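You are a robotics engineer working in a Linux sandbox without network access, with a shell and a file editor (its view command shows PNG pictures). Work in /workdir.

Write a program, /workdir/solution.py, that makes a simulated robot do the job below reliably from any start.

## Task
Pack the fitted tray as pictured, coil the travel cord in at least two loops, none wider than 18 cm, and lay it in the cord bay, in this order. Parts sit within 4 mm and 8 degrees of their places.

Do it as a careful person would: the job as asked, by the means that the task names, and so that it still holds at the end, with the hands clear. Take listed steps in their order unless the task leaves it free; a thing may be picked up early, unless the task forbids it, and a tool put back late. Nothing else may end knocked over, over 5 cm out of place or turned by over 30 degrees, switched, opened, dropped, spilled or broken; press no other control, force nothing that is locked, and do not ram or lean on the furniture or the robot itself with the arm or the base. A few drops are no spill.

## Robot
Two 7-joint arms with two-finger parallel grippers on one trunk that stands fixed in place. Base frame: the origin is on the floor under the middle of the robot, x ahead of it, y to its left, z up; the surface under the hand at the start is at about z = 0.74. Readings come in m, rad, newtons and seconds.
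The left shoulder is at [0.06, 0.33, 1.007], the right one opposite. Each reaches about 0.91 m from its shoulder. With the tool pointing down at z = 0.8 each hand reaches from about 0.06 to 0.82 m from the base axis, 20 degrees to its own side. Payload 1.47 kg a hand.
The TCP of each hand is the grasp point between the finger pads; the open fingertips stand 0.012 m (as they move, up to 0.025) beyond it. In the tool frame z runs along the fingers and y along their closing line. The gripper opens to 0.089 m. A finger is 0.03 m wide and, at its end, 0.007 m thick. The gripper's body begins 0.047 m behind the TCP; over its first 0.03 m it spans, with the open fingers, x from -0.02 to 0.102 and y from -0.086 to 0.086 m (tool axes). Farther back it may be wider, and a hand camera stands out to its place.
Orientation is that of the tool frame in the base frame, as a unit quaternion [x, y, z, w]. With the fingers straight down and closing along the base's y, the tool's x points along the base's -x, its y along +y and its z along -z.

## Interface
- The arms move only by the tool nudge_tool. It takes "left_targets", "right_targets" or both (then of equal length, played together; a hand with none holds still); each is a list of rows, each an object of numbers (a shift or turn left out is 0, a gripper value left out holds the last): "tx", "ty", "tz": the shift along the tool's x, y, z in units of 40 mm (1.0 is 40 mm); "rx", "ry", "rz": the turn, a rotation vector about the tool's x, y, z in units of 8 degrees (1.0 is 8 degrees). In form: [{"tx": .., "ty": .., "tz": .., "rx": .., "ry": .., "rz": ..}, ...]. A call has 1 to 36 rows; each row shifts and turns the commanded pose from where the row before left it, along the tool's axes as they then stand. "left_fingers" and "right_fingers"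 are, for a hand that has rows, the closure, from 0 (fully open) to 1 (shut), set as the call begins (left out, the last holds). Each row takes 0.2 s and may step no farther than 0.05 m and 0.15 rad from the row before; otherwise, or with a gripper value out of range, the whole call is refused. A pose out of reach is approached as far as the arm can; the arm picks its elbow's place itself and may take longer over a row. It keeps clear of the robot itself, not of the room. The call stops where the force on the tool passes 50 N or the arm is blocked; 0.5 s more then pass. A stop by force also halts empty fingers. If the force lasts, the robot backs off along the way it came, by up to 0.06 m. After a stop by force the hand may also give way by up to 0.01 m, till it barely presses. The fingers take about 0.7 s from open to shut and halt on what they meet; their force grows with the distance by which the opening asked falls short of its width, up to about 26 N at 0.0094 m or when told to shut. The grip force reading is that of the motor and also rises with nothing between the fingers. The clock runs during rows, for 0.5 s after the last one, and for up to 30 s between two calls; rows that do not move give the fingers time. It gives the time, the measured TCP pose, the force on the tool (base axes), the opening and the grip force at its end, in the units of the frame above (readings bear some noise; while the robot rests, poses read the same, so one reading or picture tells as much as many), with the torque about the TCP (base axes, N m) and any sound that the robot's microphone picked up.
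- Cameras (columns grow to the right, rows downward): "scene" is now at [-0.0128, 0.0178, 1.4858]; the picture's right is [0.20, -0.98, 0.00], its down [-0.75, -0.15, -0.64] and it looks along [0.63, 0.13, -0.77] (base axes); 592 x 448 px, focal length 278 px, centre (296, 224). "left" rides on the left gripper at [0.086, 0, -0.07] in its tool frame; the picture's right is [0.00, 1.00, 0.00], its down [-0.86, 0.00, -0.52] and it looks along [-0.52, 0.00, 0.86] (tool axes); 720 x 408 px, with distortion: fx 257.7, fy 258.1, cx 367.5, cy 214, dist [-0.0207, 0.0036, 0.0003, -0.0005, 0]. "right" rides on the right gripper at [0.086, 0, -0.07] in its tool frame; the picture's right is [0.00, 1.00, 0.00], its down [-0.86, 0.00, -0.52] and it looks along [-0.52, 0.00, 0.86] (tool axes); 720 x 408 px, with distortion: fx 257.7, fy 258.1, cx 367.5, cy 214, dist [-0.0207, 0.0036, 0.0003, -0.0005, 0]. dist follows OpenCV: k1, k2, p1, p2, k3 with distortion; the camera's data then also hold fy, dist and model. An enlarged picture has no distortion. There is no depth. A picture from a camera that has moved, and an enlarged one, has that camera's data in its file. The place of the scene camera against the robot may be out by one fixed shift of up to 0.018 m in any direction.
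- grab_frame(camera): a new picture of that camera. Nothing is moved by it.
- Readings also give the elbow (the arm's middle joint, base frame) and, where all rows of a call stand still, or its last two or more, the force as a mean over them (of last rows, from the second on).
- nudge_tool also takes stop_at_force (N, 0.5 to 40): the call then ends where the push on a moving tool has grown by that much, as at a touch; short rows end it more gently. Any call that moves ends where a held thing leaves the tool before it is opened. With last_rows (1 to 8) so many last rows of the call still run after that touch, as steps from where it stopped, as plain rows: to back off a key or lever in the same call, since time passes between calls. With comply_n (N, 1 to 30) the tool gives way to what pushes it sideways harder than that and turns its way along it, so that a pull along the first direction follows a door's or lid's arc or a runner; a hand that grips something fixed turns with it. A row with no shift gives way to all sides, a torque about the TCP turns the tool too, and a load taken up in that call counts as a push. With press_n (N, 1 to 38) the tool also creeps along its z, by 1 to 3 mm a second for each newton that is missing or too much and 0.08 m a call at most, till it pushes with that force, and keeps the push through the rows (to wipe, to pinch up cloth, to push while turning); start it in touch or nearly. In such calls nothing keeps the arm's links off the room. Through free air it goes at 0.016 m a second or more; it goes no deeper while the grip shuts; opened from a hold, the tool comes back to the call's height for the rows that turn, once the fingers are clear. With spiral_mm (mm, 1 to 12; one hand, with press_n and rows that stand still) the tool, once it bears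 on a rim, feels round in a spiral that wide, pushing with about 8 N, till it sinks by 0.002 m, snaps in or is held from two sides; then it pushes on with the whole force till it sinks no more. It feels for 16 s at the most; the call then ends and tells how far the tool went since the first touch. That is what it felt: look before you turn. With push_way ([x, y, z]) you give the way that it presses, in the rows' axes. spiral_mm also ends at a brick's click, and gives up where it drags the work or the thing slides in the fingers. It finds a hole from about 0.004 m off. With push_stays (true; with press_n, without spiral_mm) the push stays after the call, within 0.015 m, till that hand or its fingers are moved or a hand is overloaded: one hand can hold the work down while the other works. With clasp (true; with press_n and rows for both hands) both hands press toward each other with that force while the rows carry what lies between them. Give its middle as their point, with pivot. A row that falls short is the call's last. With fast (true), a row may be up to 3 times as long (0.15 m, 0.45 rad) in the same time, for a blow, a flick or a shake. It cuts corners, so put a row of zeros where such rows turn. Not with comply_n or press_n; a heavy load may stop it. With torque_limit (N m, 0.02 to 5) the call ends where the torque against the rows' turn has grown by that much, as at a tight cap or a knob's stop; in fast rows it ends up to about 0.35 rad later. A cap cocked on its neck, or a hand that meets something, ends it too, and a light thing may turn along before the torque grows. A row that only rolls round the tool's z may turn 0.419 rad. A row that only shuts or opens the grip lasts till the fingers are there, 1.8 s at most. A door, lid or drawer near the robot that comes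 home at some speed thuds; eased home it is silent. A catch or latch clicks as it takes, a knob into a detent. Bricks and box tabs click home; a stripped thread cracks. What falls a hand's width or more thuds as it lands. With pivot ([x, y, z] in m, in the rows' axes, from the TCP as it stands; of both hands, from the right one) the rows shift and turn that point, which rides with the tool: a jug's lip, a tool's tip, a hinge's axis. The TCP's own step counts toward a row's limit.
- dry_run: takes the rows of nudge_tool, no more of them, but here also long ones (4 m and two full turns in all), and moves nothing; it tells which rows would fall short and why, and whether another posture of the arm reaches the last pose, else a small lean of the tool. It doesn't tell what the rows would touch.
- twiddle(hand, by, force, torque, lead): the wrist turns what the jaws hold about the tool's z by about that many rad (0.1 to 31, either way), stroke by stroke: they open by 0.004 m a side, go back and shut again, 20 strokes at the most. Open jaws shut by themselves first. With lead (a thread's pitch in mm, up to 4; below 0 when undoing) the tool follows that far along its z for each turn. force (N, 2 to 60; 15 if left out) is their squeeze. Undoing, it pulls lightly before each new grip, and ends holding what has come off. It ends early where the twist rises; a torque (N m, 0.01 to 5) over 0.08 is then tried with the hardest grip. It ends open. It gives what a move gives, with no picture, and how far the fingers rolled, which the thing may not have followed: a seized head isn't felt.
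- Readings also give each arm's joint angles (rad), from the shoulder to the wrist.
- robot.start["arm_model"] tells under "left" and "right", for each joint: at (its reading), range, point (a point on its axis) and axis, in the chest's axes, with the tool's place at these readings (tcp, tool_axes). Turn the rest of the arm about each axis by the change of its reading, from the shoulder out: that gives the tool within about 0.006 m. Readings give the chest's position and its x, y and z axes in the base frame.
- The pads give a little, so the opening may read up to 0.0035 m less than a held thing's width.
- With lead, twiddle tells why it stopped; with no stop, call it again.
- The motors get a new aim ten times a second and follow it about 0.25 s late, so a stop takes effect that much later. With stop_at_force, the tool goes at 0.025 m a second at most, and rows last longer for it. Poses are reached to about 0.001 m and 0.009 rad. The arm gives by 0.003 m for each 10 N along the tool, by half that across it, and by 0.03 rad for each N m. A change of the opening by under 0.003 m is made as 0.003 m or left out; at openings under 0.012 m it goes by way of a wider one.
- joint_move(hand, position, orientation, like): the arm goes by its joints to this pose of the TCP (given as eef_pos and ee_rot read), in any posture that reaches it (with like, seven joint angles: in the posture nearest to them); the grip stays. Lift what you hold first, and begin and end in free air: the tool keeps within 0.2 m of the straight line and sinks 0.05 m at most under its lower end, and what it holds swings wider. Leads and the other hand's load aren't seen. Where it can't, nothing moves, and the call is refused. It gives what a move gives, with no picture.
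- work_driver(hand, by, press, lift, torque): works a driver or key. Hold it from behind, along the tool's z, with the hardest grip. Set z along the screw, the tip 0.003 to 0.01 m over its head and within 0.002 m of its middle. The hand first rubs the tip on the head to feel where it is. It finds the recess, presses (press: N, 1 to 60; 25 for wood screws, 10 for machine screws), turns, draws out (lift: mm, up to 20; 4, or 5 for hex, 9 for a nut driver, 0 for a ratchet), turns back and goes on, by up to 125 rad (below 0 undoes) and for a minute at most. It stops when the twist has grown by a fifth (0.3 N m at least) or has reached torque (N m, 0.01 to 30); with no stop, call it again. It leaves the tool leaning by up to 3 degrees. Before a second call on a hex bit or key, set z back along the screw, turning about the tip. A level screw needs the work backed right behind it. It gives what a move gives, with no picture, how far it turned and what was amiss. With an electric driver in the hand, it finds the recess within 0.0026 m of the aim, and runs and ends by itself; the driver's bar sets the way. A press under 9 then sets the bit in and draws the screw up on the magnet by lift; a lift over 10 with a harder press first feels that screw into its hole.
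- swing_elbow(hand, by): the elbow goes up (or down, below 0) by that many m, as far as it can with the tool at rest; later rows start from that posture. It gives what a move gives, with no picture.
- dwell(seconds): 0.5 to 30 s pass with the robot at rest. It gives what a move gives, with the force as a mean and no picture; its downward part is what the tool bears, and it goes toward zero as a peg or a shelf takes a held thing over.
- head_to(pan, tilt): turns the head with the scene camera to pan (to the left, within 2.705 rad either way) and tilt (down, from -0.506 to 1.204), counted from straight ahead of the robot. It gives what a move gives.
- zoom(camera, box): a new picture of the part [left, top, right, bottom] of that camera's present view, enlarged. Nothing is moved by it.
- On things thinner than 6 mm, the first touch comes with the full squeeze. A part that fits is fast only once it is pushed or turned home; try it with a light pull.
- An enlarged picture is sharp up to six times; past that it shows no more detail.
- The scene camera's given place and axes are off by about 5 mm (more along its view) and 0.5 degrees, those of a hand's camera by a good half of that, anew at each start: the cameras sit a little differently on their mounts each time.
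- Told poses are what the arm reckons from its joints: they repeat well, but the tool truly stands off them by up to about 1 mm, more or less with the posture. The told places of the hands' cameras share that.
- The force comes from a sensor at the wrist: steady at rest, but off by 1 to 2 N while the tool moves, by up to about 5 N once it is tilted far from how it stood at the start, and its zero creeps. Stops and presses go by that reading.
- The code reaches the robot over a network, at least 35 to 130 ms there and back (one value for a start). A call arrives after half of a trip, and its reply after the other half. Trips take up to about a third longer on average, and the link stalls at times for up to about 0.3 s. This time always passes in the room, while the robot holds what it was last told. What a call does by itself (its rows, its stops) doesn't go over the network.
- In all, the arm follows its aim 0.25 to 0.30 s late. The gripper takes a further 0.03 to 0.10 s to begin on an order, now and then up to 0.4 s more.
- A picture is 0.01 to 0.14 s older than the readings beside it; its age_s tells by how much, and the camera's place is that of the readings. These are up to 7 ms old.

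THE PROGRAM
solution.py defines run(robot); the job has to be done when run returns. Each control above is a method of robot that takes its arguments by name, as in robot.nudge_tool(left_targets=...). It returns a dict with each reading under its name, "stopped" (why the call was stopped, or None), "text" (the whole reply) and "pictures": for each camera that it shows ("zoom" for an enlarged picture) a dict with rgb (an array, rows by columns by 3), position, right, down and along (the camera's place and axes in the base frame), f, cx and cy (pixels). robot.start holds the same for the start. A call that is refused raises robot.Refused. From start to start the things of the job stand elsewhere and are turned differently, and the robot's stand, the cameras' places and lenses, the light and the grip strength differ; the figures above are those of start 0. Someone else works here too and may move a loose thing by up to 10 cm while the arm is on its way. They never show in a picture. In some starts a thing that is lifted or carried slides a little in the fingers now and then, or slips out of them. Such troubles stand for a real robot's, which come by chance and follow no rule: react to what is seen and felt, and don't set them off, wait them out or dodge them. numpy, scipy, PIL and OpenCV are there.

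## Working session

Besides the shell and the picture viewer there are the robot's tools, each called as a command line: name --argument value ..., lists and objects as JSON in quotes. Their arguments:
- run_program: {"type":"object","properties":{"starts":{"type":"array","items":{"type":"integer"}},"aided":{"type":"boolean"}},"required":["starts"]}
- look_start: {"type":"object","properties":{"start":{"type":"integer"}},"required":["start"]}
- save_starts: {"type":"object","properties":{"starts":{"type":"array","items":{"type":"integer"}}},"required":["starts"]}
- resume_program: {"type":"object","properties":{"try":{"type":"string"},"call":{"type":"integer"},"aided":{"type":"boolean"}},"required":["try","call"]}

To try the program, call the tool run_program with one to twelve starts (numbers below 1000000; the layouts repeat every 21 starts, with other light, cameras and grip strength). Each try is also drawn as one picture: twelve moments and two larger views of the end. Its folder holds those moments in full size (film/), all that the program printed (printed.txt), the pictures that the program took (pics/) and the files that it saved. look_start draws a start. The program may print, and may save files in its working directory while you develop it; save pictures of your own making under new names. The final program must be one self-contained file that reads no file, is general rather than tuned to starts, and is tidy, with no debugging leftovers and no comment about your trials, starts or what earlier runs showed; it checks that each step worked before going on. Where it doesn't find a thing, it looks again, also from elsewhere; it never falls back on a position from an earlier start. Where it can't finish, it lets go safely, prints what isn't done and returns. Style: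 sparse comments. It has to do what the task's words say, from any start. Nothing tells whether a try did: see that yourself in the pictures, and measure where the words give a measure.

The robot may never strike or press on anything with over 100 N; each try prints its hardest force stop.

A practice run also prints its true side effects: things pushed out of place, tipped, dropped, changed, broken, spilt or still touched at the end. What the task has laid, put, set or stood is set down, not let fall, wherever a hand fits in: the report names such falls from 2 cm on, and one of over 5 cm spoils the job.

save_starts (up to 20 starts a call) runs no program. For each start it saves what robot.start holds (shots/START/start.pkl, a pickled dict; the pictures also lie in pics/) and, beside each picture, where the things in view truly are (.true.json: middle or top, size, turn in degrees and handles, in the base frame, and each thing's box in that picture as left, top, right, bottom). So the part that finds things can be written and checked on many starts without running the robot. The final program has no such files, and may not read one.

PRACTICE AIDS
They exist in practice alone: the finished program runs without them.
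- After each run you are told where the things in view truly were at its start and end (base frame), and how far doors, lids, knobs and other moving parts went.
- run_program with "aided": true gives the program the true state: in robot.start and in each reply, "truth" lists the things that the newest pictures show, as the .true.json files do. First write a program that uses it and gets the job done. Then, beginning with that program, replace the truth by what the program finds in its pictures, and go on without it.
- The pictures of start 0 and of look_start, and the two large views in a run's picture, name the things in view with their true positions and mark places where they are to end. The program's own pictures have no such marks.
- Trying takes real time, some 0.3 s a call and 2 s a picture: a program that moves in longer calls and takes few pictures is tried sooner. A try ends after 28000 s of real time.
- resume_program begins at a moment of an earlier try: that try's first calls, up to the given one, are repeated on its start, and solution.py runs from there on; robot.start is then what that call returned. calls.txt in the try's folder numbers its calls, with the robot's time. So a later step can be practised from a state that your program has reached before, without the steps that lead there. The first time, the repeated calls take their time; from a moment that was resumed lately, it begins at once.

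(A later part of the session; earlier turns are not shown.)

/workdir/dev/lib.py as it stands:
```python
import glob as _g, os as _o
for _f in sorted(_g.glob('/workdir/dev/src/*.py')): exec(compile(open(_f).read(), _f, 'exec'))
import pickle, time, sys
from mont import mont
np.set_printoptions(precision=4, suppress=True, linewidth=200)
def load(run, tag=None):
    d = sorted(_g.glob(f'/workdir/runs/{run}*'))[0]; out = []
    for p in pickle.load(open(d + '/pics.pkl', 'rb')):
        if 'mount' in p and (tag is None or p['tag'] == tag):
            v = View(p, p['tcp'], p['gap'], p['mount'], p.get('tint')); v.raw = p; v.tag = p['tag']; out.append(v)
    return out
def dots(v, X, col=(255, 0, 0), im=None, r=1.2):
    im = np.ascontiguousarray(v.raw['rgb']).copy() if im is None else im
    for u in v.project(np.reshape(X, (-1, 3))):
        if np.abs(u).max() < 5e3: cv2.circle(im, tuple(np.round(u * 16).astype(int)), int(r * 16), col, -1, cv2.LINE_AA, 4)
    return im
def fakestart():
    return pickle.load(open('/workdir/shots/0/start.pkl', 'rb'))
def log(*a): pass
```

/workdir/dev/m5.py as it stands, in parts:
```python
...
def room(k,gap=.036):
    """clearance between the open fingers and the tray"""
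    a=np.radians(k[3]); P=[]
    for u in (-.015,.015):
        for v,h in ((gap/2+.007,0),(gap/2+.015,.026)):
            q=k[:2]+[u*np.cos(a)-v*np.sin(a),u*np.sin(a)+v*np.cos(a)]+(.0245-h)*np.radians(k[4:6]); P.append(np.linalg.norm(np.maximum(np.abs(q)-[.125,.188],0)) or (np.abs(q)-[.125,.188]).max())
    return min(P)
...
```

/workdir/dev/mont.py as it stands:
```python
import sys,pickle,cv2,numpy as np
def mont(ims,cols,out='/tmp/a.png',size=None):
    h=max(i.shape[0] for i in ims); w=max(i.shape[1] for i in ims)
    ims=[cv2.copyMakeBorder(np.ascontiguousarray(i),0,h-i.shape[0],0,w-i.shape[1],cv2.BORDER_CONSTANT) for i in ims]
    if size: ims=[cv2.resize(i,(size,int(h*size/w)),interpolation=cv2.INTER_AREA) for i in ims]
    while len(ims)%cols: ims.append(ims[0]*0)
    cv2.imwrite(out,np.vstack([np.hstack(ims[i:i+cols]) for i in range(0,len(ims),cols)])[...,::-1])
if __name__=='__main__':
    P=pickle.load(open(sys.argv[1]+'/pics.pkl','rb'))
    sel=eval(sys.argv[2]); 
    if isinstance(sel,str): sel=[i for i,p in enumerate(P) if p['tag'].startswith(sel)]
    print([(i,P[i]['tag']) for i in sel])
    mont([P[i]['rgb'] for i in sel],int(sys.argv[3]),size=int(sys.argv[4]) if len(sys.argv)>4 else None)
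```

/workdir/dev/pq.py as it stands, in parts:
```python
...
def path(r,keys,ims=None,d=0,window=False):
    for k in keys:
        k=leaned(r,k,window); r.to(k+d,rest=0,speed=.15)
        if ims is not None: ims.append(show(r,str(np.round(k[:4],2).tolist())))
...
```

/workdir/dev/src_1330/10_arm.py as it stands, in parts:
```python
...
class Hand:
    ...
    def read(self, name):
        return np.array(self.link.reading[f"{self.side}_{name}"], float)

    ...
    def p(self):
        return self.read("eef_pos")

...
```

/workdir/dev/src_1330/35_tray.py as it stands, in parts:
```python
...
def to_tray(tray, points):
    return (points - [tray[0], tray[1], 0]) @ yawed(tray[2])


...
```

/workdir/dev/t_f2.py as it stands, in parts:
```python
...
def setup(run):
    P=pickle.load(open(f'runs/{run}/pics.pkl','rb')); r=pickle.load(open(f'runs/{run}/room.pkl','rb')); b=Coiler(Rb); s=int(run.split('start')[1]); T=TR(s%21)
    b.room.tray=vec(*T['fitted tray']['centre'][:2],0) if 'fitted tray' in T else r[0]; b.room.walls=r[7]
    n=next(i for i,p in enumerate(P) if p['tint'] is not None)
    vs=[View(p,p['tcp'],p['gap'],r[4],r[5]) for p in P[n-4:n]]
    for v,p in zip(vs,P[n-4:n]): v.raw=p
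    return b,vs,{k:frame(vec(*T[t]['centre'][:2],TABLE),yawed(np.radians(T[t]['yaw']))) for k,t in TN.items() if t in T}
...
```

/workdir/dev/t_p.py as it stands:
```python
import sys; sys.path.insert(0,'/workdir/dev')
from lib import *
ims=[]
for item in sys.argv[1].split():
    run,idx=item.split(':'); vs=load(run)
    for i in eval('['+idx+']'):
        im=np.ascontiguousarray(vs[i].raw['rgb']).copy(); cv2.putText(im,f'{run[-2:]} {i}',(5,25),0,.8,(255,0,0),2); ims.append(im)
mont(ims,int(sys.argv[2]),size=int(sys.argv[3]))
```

```bash
cd /workdir && python3 dev/t_p.py "063_start67:125,126,127,128,135,136,137,138,139" 3 600; grep -n -E "dryer|TROUBLE|down|laid|in hand|carried" runs/063_start67/log.txt | awk -F: '$1<125' | tail -22 | cut -c1-150
```

```text
62:down 1 [ 0.5 -1.1  0.2] [-0.2 -1.6  0.6] #44
78:in hand [-0.2466 -0.3847  0.8945] 0.2 0.83 #52
79:carried lift 0.042 0.0551 [ 0.  -0.4 -0.7] #52
80:in hand [-0.1062 -0.1529  0.2828] 0.2 0.77 #53
81:down 1 [0.2 1.3 0.3] [0.1 0.  0.5] #53
90:in hand [ 0.0467  0.344  -0.0268] -0.1 0.71 #57
91:carried lift 0.037 0.0554 [-1.  -0.2 -0.7] #57
92:in hand [-0.1185  0.0808  0.4001] 0.4 0.62 #58
93:down 1 [ 0.2964 -0.5004  0.0004] [-0.6 -0.3  0.5] #58
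106:in hand [-3.7 -0.4  2.7] -4.2 0.84 #66
107:carried lift 0.041 0.032 [ 0.  -0.1 -0.5] #66
108:in hand [ 0.1505 -0.1523 -0.6679] -0.7 0.53 #67
109:down 1 [0.5964 0.1666 0.3014] [0.2 0.1 0. ] #67
116:in hand [-1.9  0.3  0. ] -2.8 0.68 #71
117:carried lift 0.036 0.032 [-0.6  0.2  0. ] #71
118:in hand [ 0.2412  0.0816 -0.8273] -0.3 0.79 #72
119:down 1 [ 0.1 -0.7 10.8] [-0.4 -0.9  0. ] #72
120:down 1 [ 3.1  0.1 13.3] [-0.6 -0.2  0.4] #72
121:down 1 [ 1.3  2.7 12.8] [-0.9 -0.4  0.6] #72
122:down 1 [-1.7  2.3 13.1] [-0.5 -0.3  0.8] #72
123:down 1 [-2.4  0.  10.2] [-0.6 -0.6  0.3] #72
124:down 1 [-0.9 -2.4  0.3] [-0.9  0.   0.5] #72
```

View /tmp/a.png

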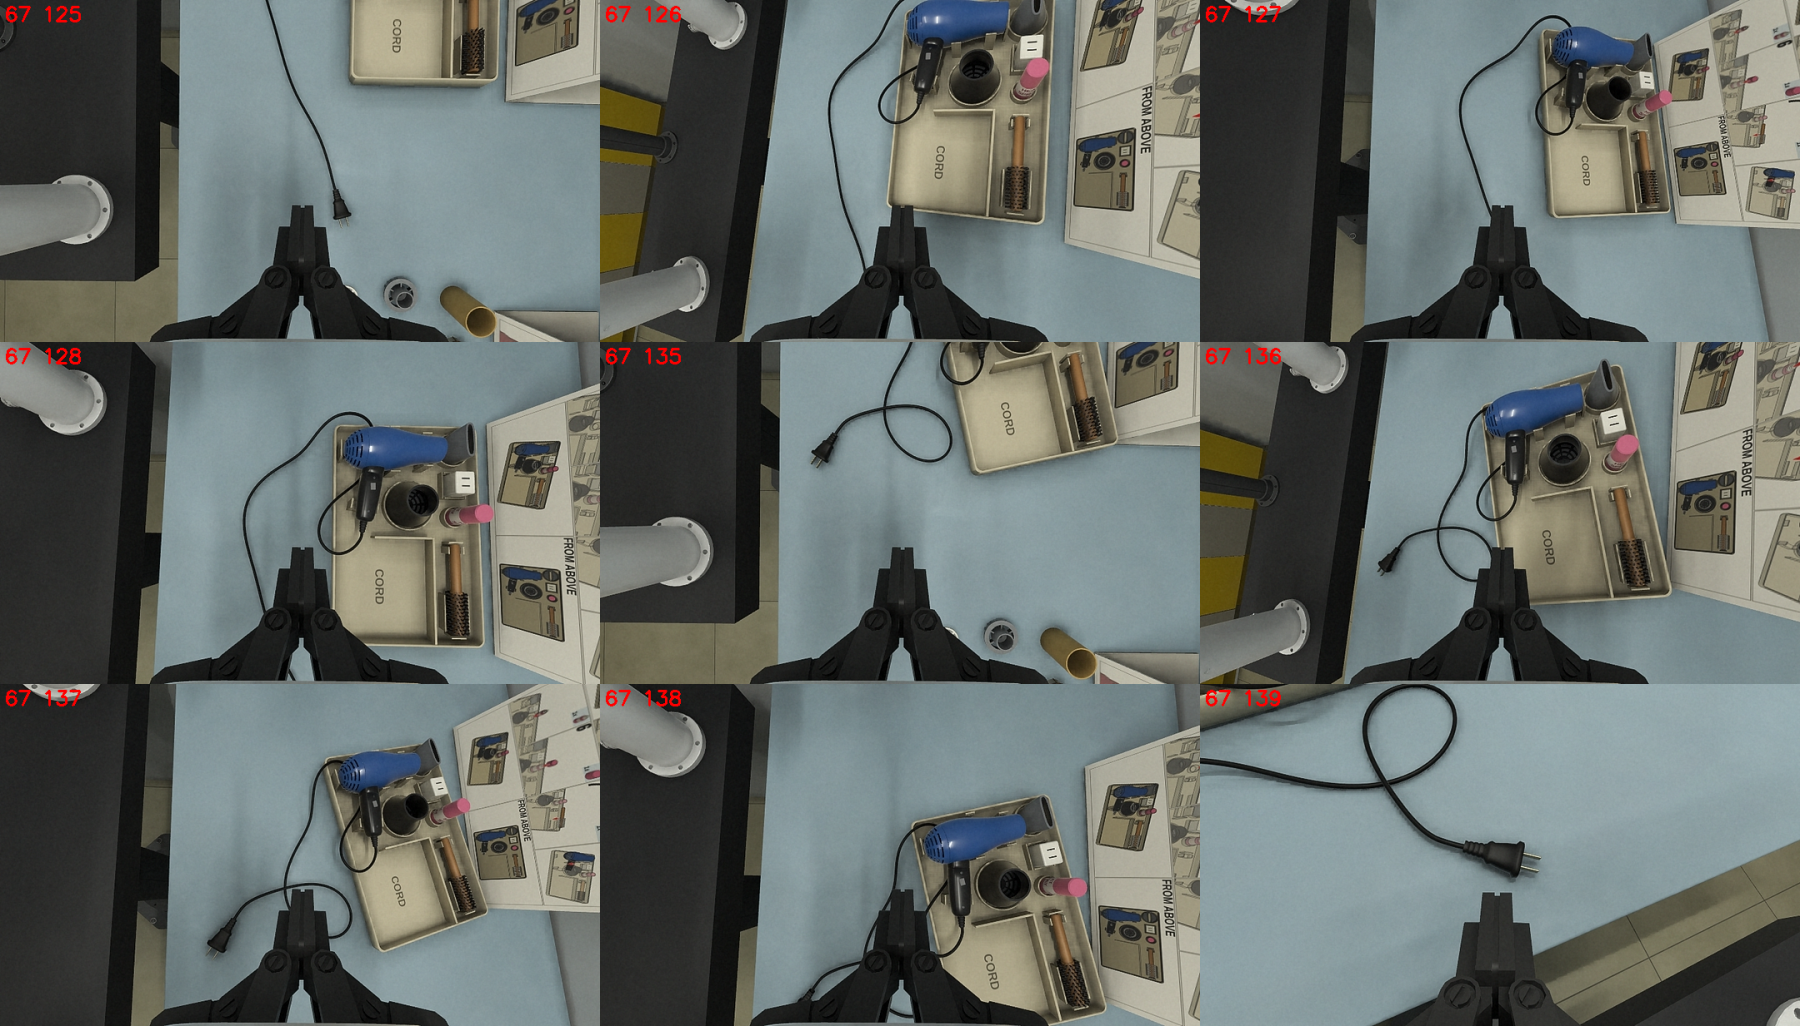

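```bash
cd /workdir && awk '/PACKED/{exit} {print}' runs/063_start67/log.txt | sed -n '63,116p' | grep -v -E "^(in hand|refit|carried)" | cut -c1-120; echo; awk '/PACKED/{exit} /dryer/{f=1} f' runs/063_start67/log.txt | tail -16 | cut -c1-150; for d in runs/063_*; do echo -n "${d#runs/063_}: "; awk '/PACKED/{exit} /^plan/{printf "%s ", substr($2,1,3)}' $d/log.txt; echo; done
```

```text
via park: joint_move was refused: it found no way there; nothing moved #45
confirm diffuser [ 1.2 -0.8  0. ] 0.0 0.67 0.92 #46
seated? diffuser [-0.0232  0.9284  0.    ] 0.0 #46
confirm nozzle [0.1345 0.2395 0.    ] -0.4 0.74 0.91 #50
slot 0.5 1.77 4 #50
confirm adapter [0.3227 0.1701 0.    ] 0.1 0.99 0.75 #50
confirm spray [0.4167 0.1841 0.    ] 0.0 0.84 0.87 #50
confirm cap [-0.6703  0.8766  0.    ] 0.0 0.95 0.74 #50
confirm brush [0.1067 0.1604 0.    ] -0.1 0.85 0.84 #50
seated? nozzle [-203.9 -621.7   -5. ] 60.8 #50
plan nozzle right 0.21 tilt 1 spin -30 [ 0.6396 -0.0094  0.745 ] 160 #50
confirm nozzle [-0.8548 -0.5293  0.    ] -0.3 0.92 0.97 #51
slot -0.5 0.92 1 #51
gripped nozzle right 0.0551 0.056 [-0.2404  0.8495 -0.374 ] 27.7 #51
down 1 [0.2 1.3 0.3] [0.1 0.  0.5] #53
confirm nozzle [0.9 1.8 0. ] -0.8 0.6 0.97 #55
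slot 0.0 2.08 2 #55
seated? nozzle [-132.6 -245.2    0. ] 30.0 #55
plan nozzle left 0.31 tilt 18 spin -30 [0.7731 0.2376 0.745 ] 181 #55
confirm nozzle [-0.4 -1.4  0. ] 1.2 0.75 0.94 #56
slot -1.0 0.78 1 #56
gripped nozzle left 0.0554 0.056 [-0.2082 -0.011  -0.4533] 27.8 #56
down 1 [ 0.2964 -0.5004  0.0004] [-0.6 -0.3  0.5] #58
confirm nozzle [ 0.0561 -0.2683  0.    ] 1.0 0.63 0.96 #60
slot 0.5 1.96 2 #60
seated? nozzle [0.5 1.  0. ] 1.4 #60
confirm adapter [0.0806 0.0877 0.    ] -0.1 0.99 0.79 #64
confirm spray [-0.3991  0.2237  0.    ] 0.0 0.85 0.78 #64
confirm cap [0.2747 0.1604 0.    ] 0.0 0.95 0.76 #64
confirm brush [-0.0173  0.1242  0.    ] 0.0 0.84 0.84 #64
seated? adapter [ -89.  -475.7   -5. ] 75.4 #64
plan adapter right 0.69 tilt 1 spin 45 [ 0.64   -0.0098  0.745 ] 212 #64
confirm adapter [0.0681 0.0666 0.    ] -1.3 0.97 0.97 #65
gripped adapter right 0.032 0.032 [-0.9193  0.1329  0.2873] 27.7 #65
down 1 [0.5964 0.1666 0.3014] [0.2 0.1 0. ] #67
confirm adapter [0.3157 0.4592 0.    ] 0.7 0.71 0.98 #69
seated? adapter [-132.  -182.2    0. ] -58.4 #69
plan adapter left 1.95 tilt 18 spin -122 [0.7723 0.1729 0.745 ] 231 #69
confirm adapter [ 0.3 -1.   0. ] -0.7 0.82 0.99 #70
gripped adapter left 0.032 0.032 [-0.1308 -0.0719  0.0518] 28.2 #70

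refit tray [-0.5  0.5 -1.2] 0.73 #118
confirm brush [0.8 2.1 0. ] 0.9 0.84 0.9 #118
seated? brush [ 1.   1.8 -0. ] 1.0 #118
confirm dryer [ 0.0545 -0.137   0.    ] -0.0 0.82 0.75 #120
seated? dryer [132.1 225.1 -13.9] -0.5 #120
plan dryer left 0.56 tilt 14 spin 1 [0.5704 0.2308 0.781 ] 435 #120
confirm dryer [-0.4283  0.2397  0.    ] -0.5 0.75 0.95 #121
gripped dryer left 0.036 0.0357 [-0.3013  0.3049  0.3487] 27.5 #121
in hand [ 0.3775  0.1792 -0.1181] -0.9 0.55 #122
carried lift 0.134 0.0356 [-0.8  0.1 -3.7] #122
in hand [-0.3  0.2  4.6] 6.4 0.56 #123
down 3 [ 0.3 -1.2 -0.3] [-0.4  0.  -1.6] #123
laid [ 0.5 -1.1  4.6] [-2.5 -2.6  5.5] #123
refit tray [-0.1 -1.3  1.7] 0.69 #125
confirm dryer [ 0.  -6.2  0. ] 2.0 0.77 0.85 #125
seated? dryer [ 1.3 -3.   0. ] 1.9 #125
start37: dif noz noz ada spr spr cap bru dry 
start43: dif noz noz ada ada spr cap bru dry 
start44: dif noz ada ada spr cap bru dry 
start45: dif noz ada ada spr cap cap bru bru dry 
start46: dif noz noz ada ada spr cap bru dry 
start50: dif noz noz ada spr spr cap bru dry 
start52: dif noz noz ada spr cap bru dry 
start54: dif noz noz noz ada ada spr spr cap bru dry 
start61: dif noz noz ada ada spr spr cap cap bru bru bru dry 
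start63: dif noz noz ada spr cap bru dry 
start67: dif dif dif dif noz noz ada ada spr spr cap bru bru dry 
start69: dif noz noz ada spr cap cap bru dry 
```

```bash
cd /workdir && n=$(grep -m1 PACKED runs/063_start46/log.txt | sed 's/.*#//'); python3 dev/t_p.py "063_start67:118,119,121,122,123,124 063_start46:$((n-7)),$((n-6)),$((n-4)),$((n-3)),$((n-2)),$((n-1))" 3 600; grep -h -B3 -A1 "^laid" runs/0{57,59,63}_*/log.txt | grep -B1 -A0 -E "^laid" | grep laid | awk 'length>0' | grep -E ' [0-9]\.[0-9]\] \[.* [2-9]\.[0-9]\]' | wc -l
```

```text
6
```

View /tmp/a.png

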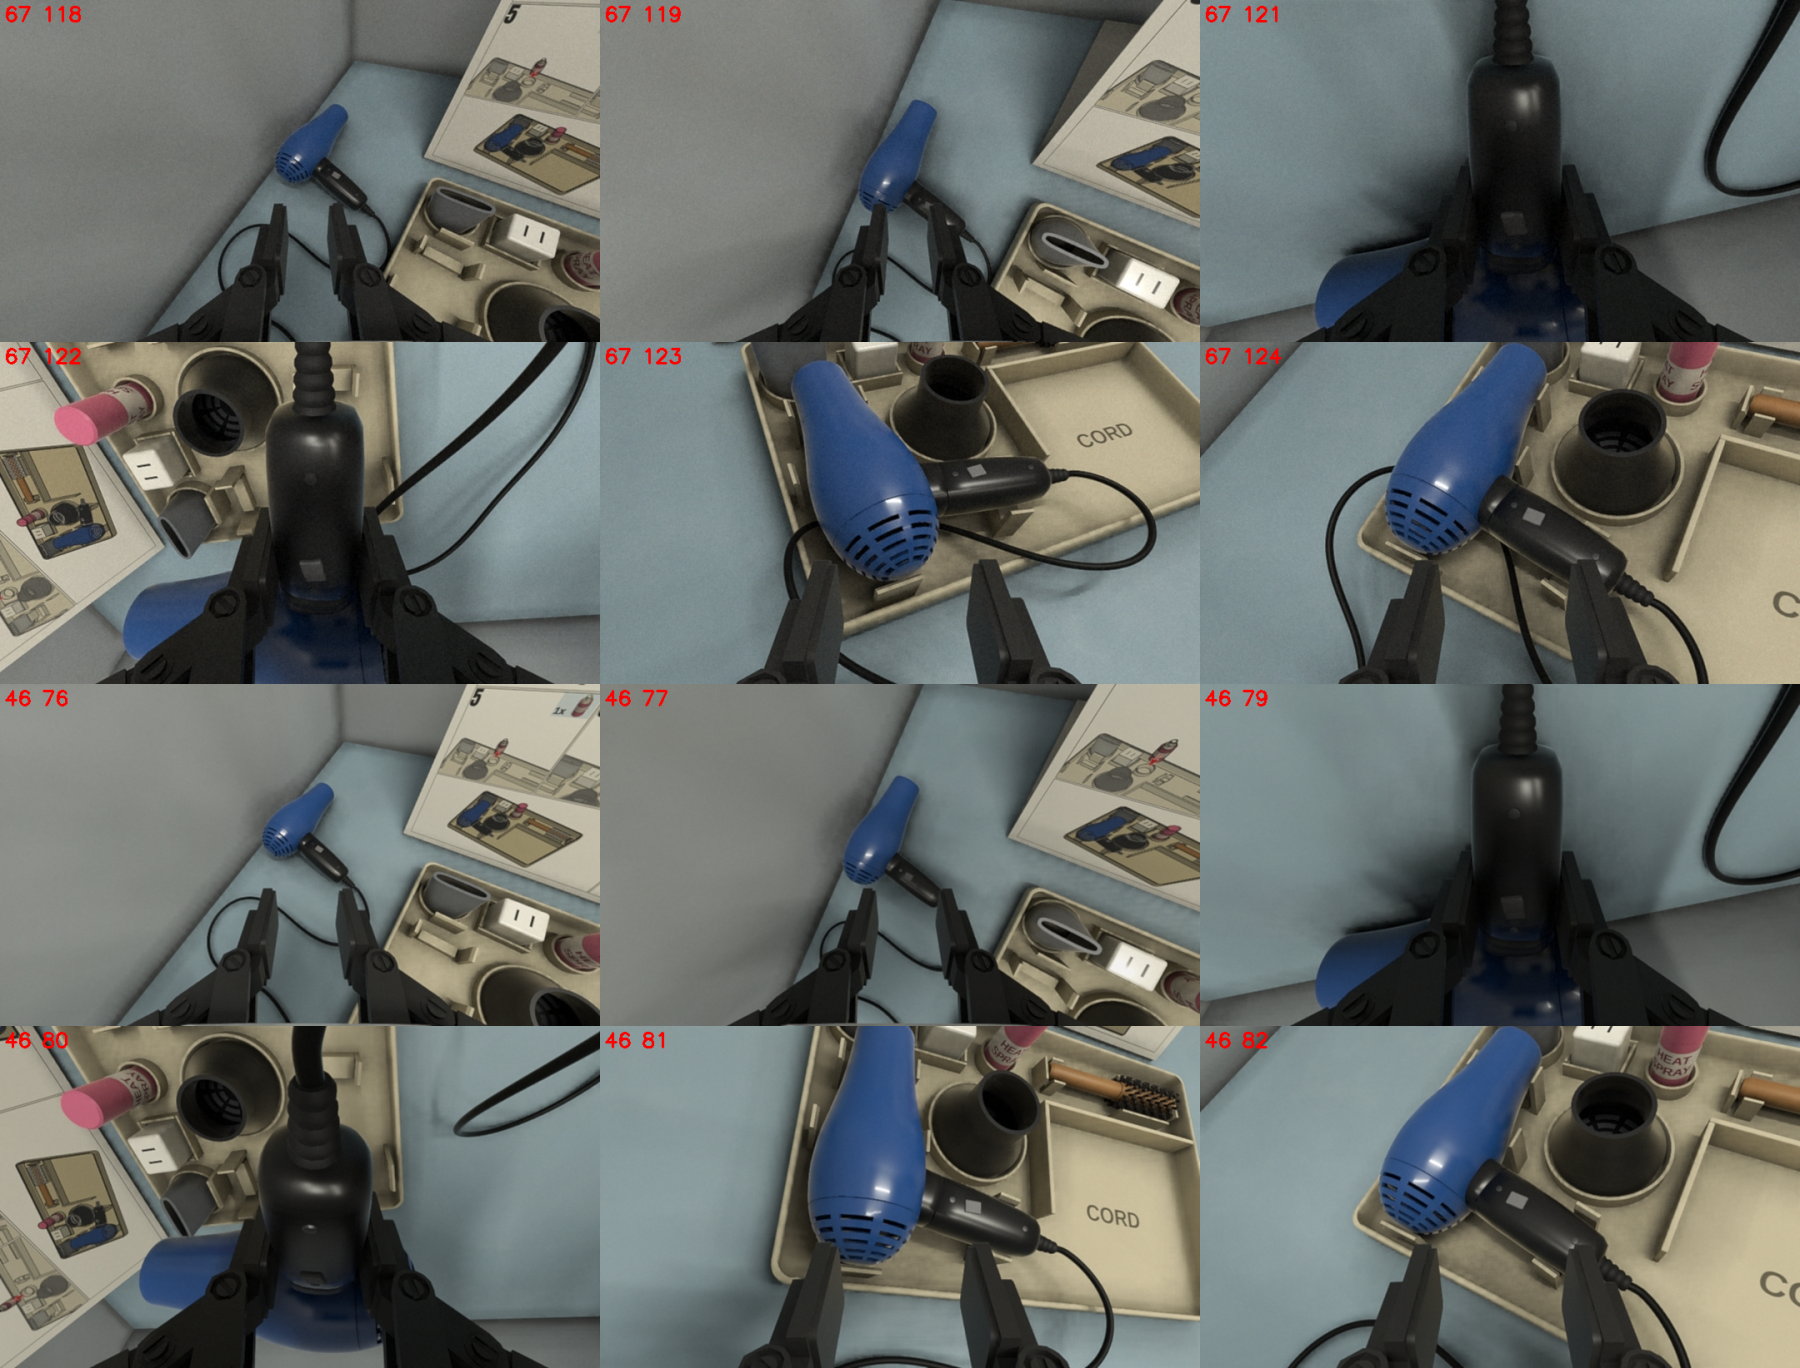

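```bash
cd /workdir && ls runs/063_start67/film | head -20; awk '/PACKED/{exit} {print}' runs/063_start67/log.txt | sed -n '9,62p' | grep -E "plan|TROUBLE|refit|down|LOST|SLID|examined|gripped" | cut -c1-130; python3 - <<'E'
import cv2,numpy as np,glob
f=sorted(glob.glob('runs/063_start67/film/*'))
ims=[cv2.imread(x) for x in f[:8]]; print(ims[0].shape)
ims=[cv2.resize(i,(480,int(480*i.shape[0]/i.shape[1]))) for i in ims]
cv2.imwrite('/tmp/a.png',np.vstack([np.hstack(ims[:4]),np.hstack(ims[4:8])]))
E
```

```text
00_0s.png
01_47s.png
02_101s.png
03_152s.png
04_213s.png
05_304s.png
06_470s.png
07_649s.png
08_860s.png
09_1018s.png
10_1198s.png
11_1389s.png
plan diffuser right 0.58 tilt 30 spin 30 [0.6854 0.1098 0.745 ] 34 #16
gripped diffuser right 0.0 0.051 [-0.3814 -0.9063 -0.1221] 22.4 #17
TROUBLE the grip on the diffuser is wrong 43 #17
examined diffuser [ 0.9529 -0.2965  0.7648] [0. 0. 1.] [[0.952, -0.297, 0.768], 0, -27.0] #23
plan diffuser right 3.82 tilt 60 spin 30 [ 0.6366 -0.0362  0.745 ] 55 #23
gripped diffuser right 0.0508 0.051 [0.6733 0.8447 0.5963] 28.4 #24
down 1 [ 0.6229 -0.0875 -0.1876] [0.2 0.  0.6] #26
refit tray [0.097  0.1989 0.5959] 0.89 #28
plan diffuser left 0.0 tilt 1 spin 0 [0.6855 0.11   0.745 ] 77 #28
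gripped diffuser left 0.0502 0.051 [0.3148 0.179  0.4733] 27.5 #29
down 1 [ 0.2 -0.7 37.8] [-0.1  0.1  0.6] #31
down 1 [ 2.2  0.3 37.4] [-0.2 -0.1  0.6] #31
down 1 [ 1.9  2.3 37.1] [-0.1 -0.2  0.7] #31
down 1 [-1.9  2.8 36.7] [0.  0.  0.6] #31
down 1 [-2.9 -0.4 37.1] [-0.5 -0.1  0.7] #31
down 1 [-1.8 -3.1 36.8] [-0.2  0.   1. ] #31
down 1 [ 1.  -2.2 36.9] [-0.2  0.   0.6] #31
down 1 [ 0.5 -0.5 37. ] [0.2 0.  0.5] #31
refit tray [  4.5  26.8 -16.4] 0.88 #37
TROUBLE the diffuser had to be put back 121 #37
refit tray [-0.6  0.9  6.5] 0.51 #41
examined diffuser [ 0.6381 -0.0362  0.7698] [0. 0. 1.] [[0.637, -0.038, 0.773], 0, 4.0] #41
plan diffuser left 0.0 tilt 1 spin 0 [0.6898 0.1375 0.745 ] 130 #41
gripped diffuser left 0.0508 0.051 [ 0.2465  0.8608 -0.1267] 27.5 #42
down 1 [ 0.5 -1.1  0.2] [-0.2 -1.6  0.6] #44
(400, 640, 3)
```

View /tmp/a.png

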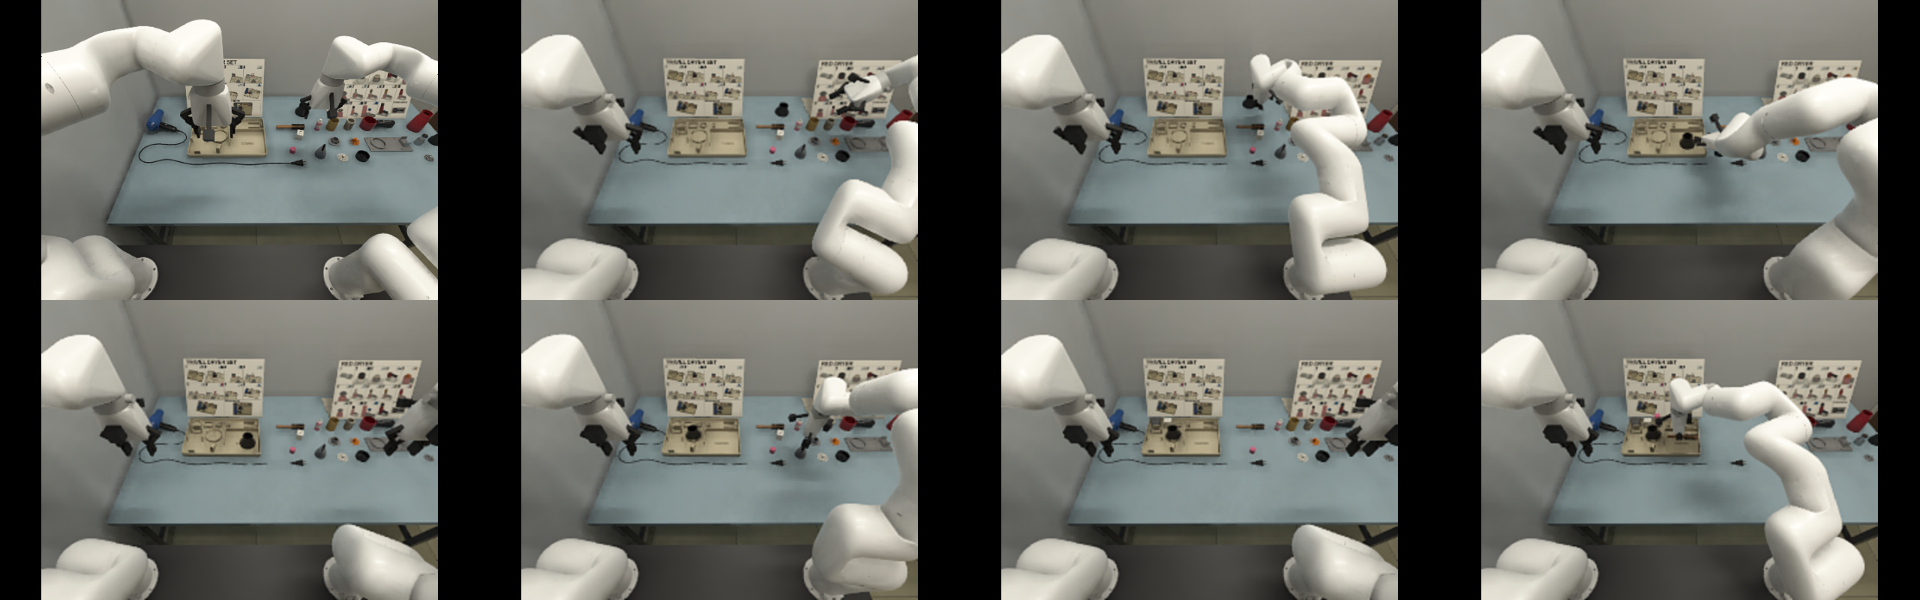

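```bash
cd /workdir && python3 - <<'E'
import sys,glob,re; sys.path.insert(0,'/workdir/dev')
from lib import *
im=np.full((900,1300,3),255,np.uint8)
px=lambda p: np.c_[(.45-p[:,1])*1300,(.2-p[:,0])*1300].astype(np.int32)
cv2.polylines(im,[px(np.array([[.125,.188],[.125,-.188],[-.125,-.188],[-.125,.188]]))],True,(0,0,0),2)
for d in sorted(glob.glob('runs/05[79]_*')):
    L=open(d+'/log.txt').read().split('PACKED')
    if len(L)<2 or 'TROUBLE' in L[1]: continue
    c=np.load(d+'/trace_a0.npy'); tray=pickle.load(open(d+'/room.pkl','rb'))[0]
    a=to_tray(tray,c); cv2.polylines(im,[px(a)],False,tuple(int(x) for x in np.random.randint(0,220,3)),1)
    cv2.putText(im,d[-2:],tuple(px(a)[a[:,1].argmax()]),0,.5,(0,0,200),1)
cv2.imwrite('/tmp/a.png',im)
E
grep -h -A2 "^plan dryer" runs/063_*/log.txt | grep -c plan;  for d in runs/059_* runs/063_*; do awk '/^plan dryer/{f=1} f&&/^(carried|in hand)/{printf "%s ", ($1=="in")?$(NF-2):$3} f&&/^laid/{printf "| %s ", $0} /PACKED/{exit}' $d/log.txt | cut -c1-90; echo " ${d#runs/}"; done | paste - - | cut -c1-120
```

```text
12
-0.9 0.138 4.0 	 059_start20
-0.5 0.134 -0.0 	 059_start45
-0.1 0.138 -1.0 	 059_start54
-0.1 0.138 4.5 | laid [0.1 0.2 1.6] [ 1.   1.6 -0.9] #80 	 059_start55
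-1.1 0.134 -0.1 	 059_start61
-0.3 0.137 -0.3 	 059_start63
-0.2 0.138 -0.4 	 059_start64
-0.1 0.137 9.6 | laid [ 0.9 -1.2  3.9] [-0.3  0.7  3.8] #76 	 059_start65
-1.0 0.134 6.7 | laid [ 0.1505  0.6845 -0.6075] [-1.   0.1  0.9] #89 	 059_start66
-1.1 0.135 5.5 | laid [ 0.3 -0.3  1.1] [-0.6 -0.1 -0.2] #118 	 059_start67
-0.9 0.135 0.1 	 059_start68
-0.2 0.136 0.6 	 059_start69
-0.1 0.138 -0.8 	 063_start37
-0.2 0.137 -0.2 	 063_start43
-0.1 0.137 -1.0 	 063_start44
-0.4 0.134 47.4 | laid [ 0.4181 -0.7025  0.7927] [-1.1 -1.   0.3] #86 	 063_start45
-0.5 0.135 30.2 | laid [0.7 1.7 1.6] [ 1.2 -0.5  1.7] #81 	 063_start46
0.0 0.139 -0.2 	 063_start50
-0.3 0.137 4.0 	 063_start52
-0.3 0.137 -0.4 	 063_start54
-0.8 0.135 0.2 	 063_start61
-0.3 0.137 -0.4 	 063_start63
-0.9 0.134 6.4 | laid [ 0.5 -1.1  4.6] [-2.5 -2.6  5.5] #123 	 063_start67
0.0 0.138 -0.4 	 063_start69
```

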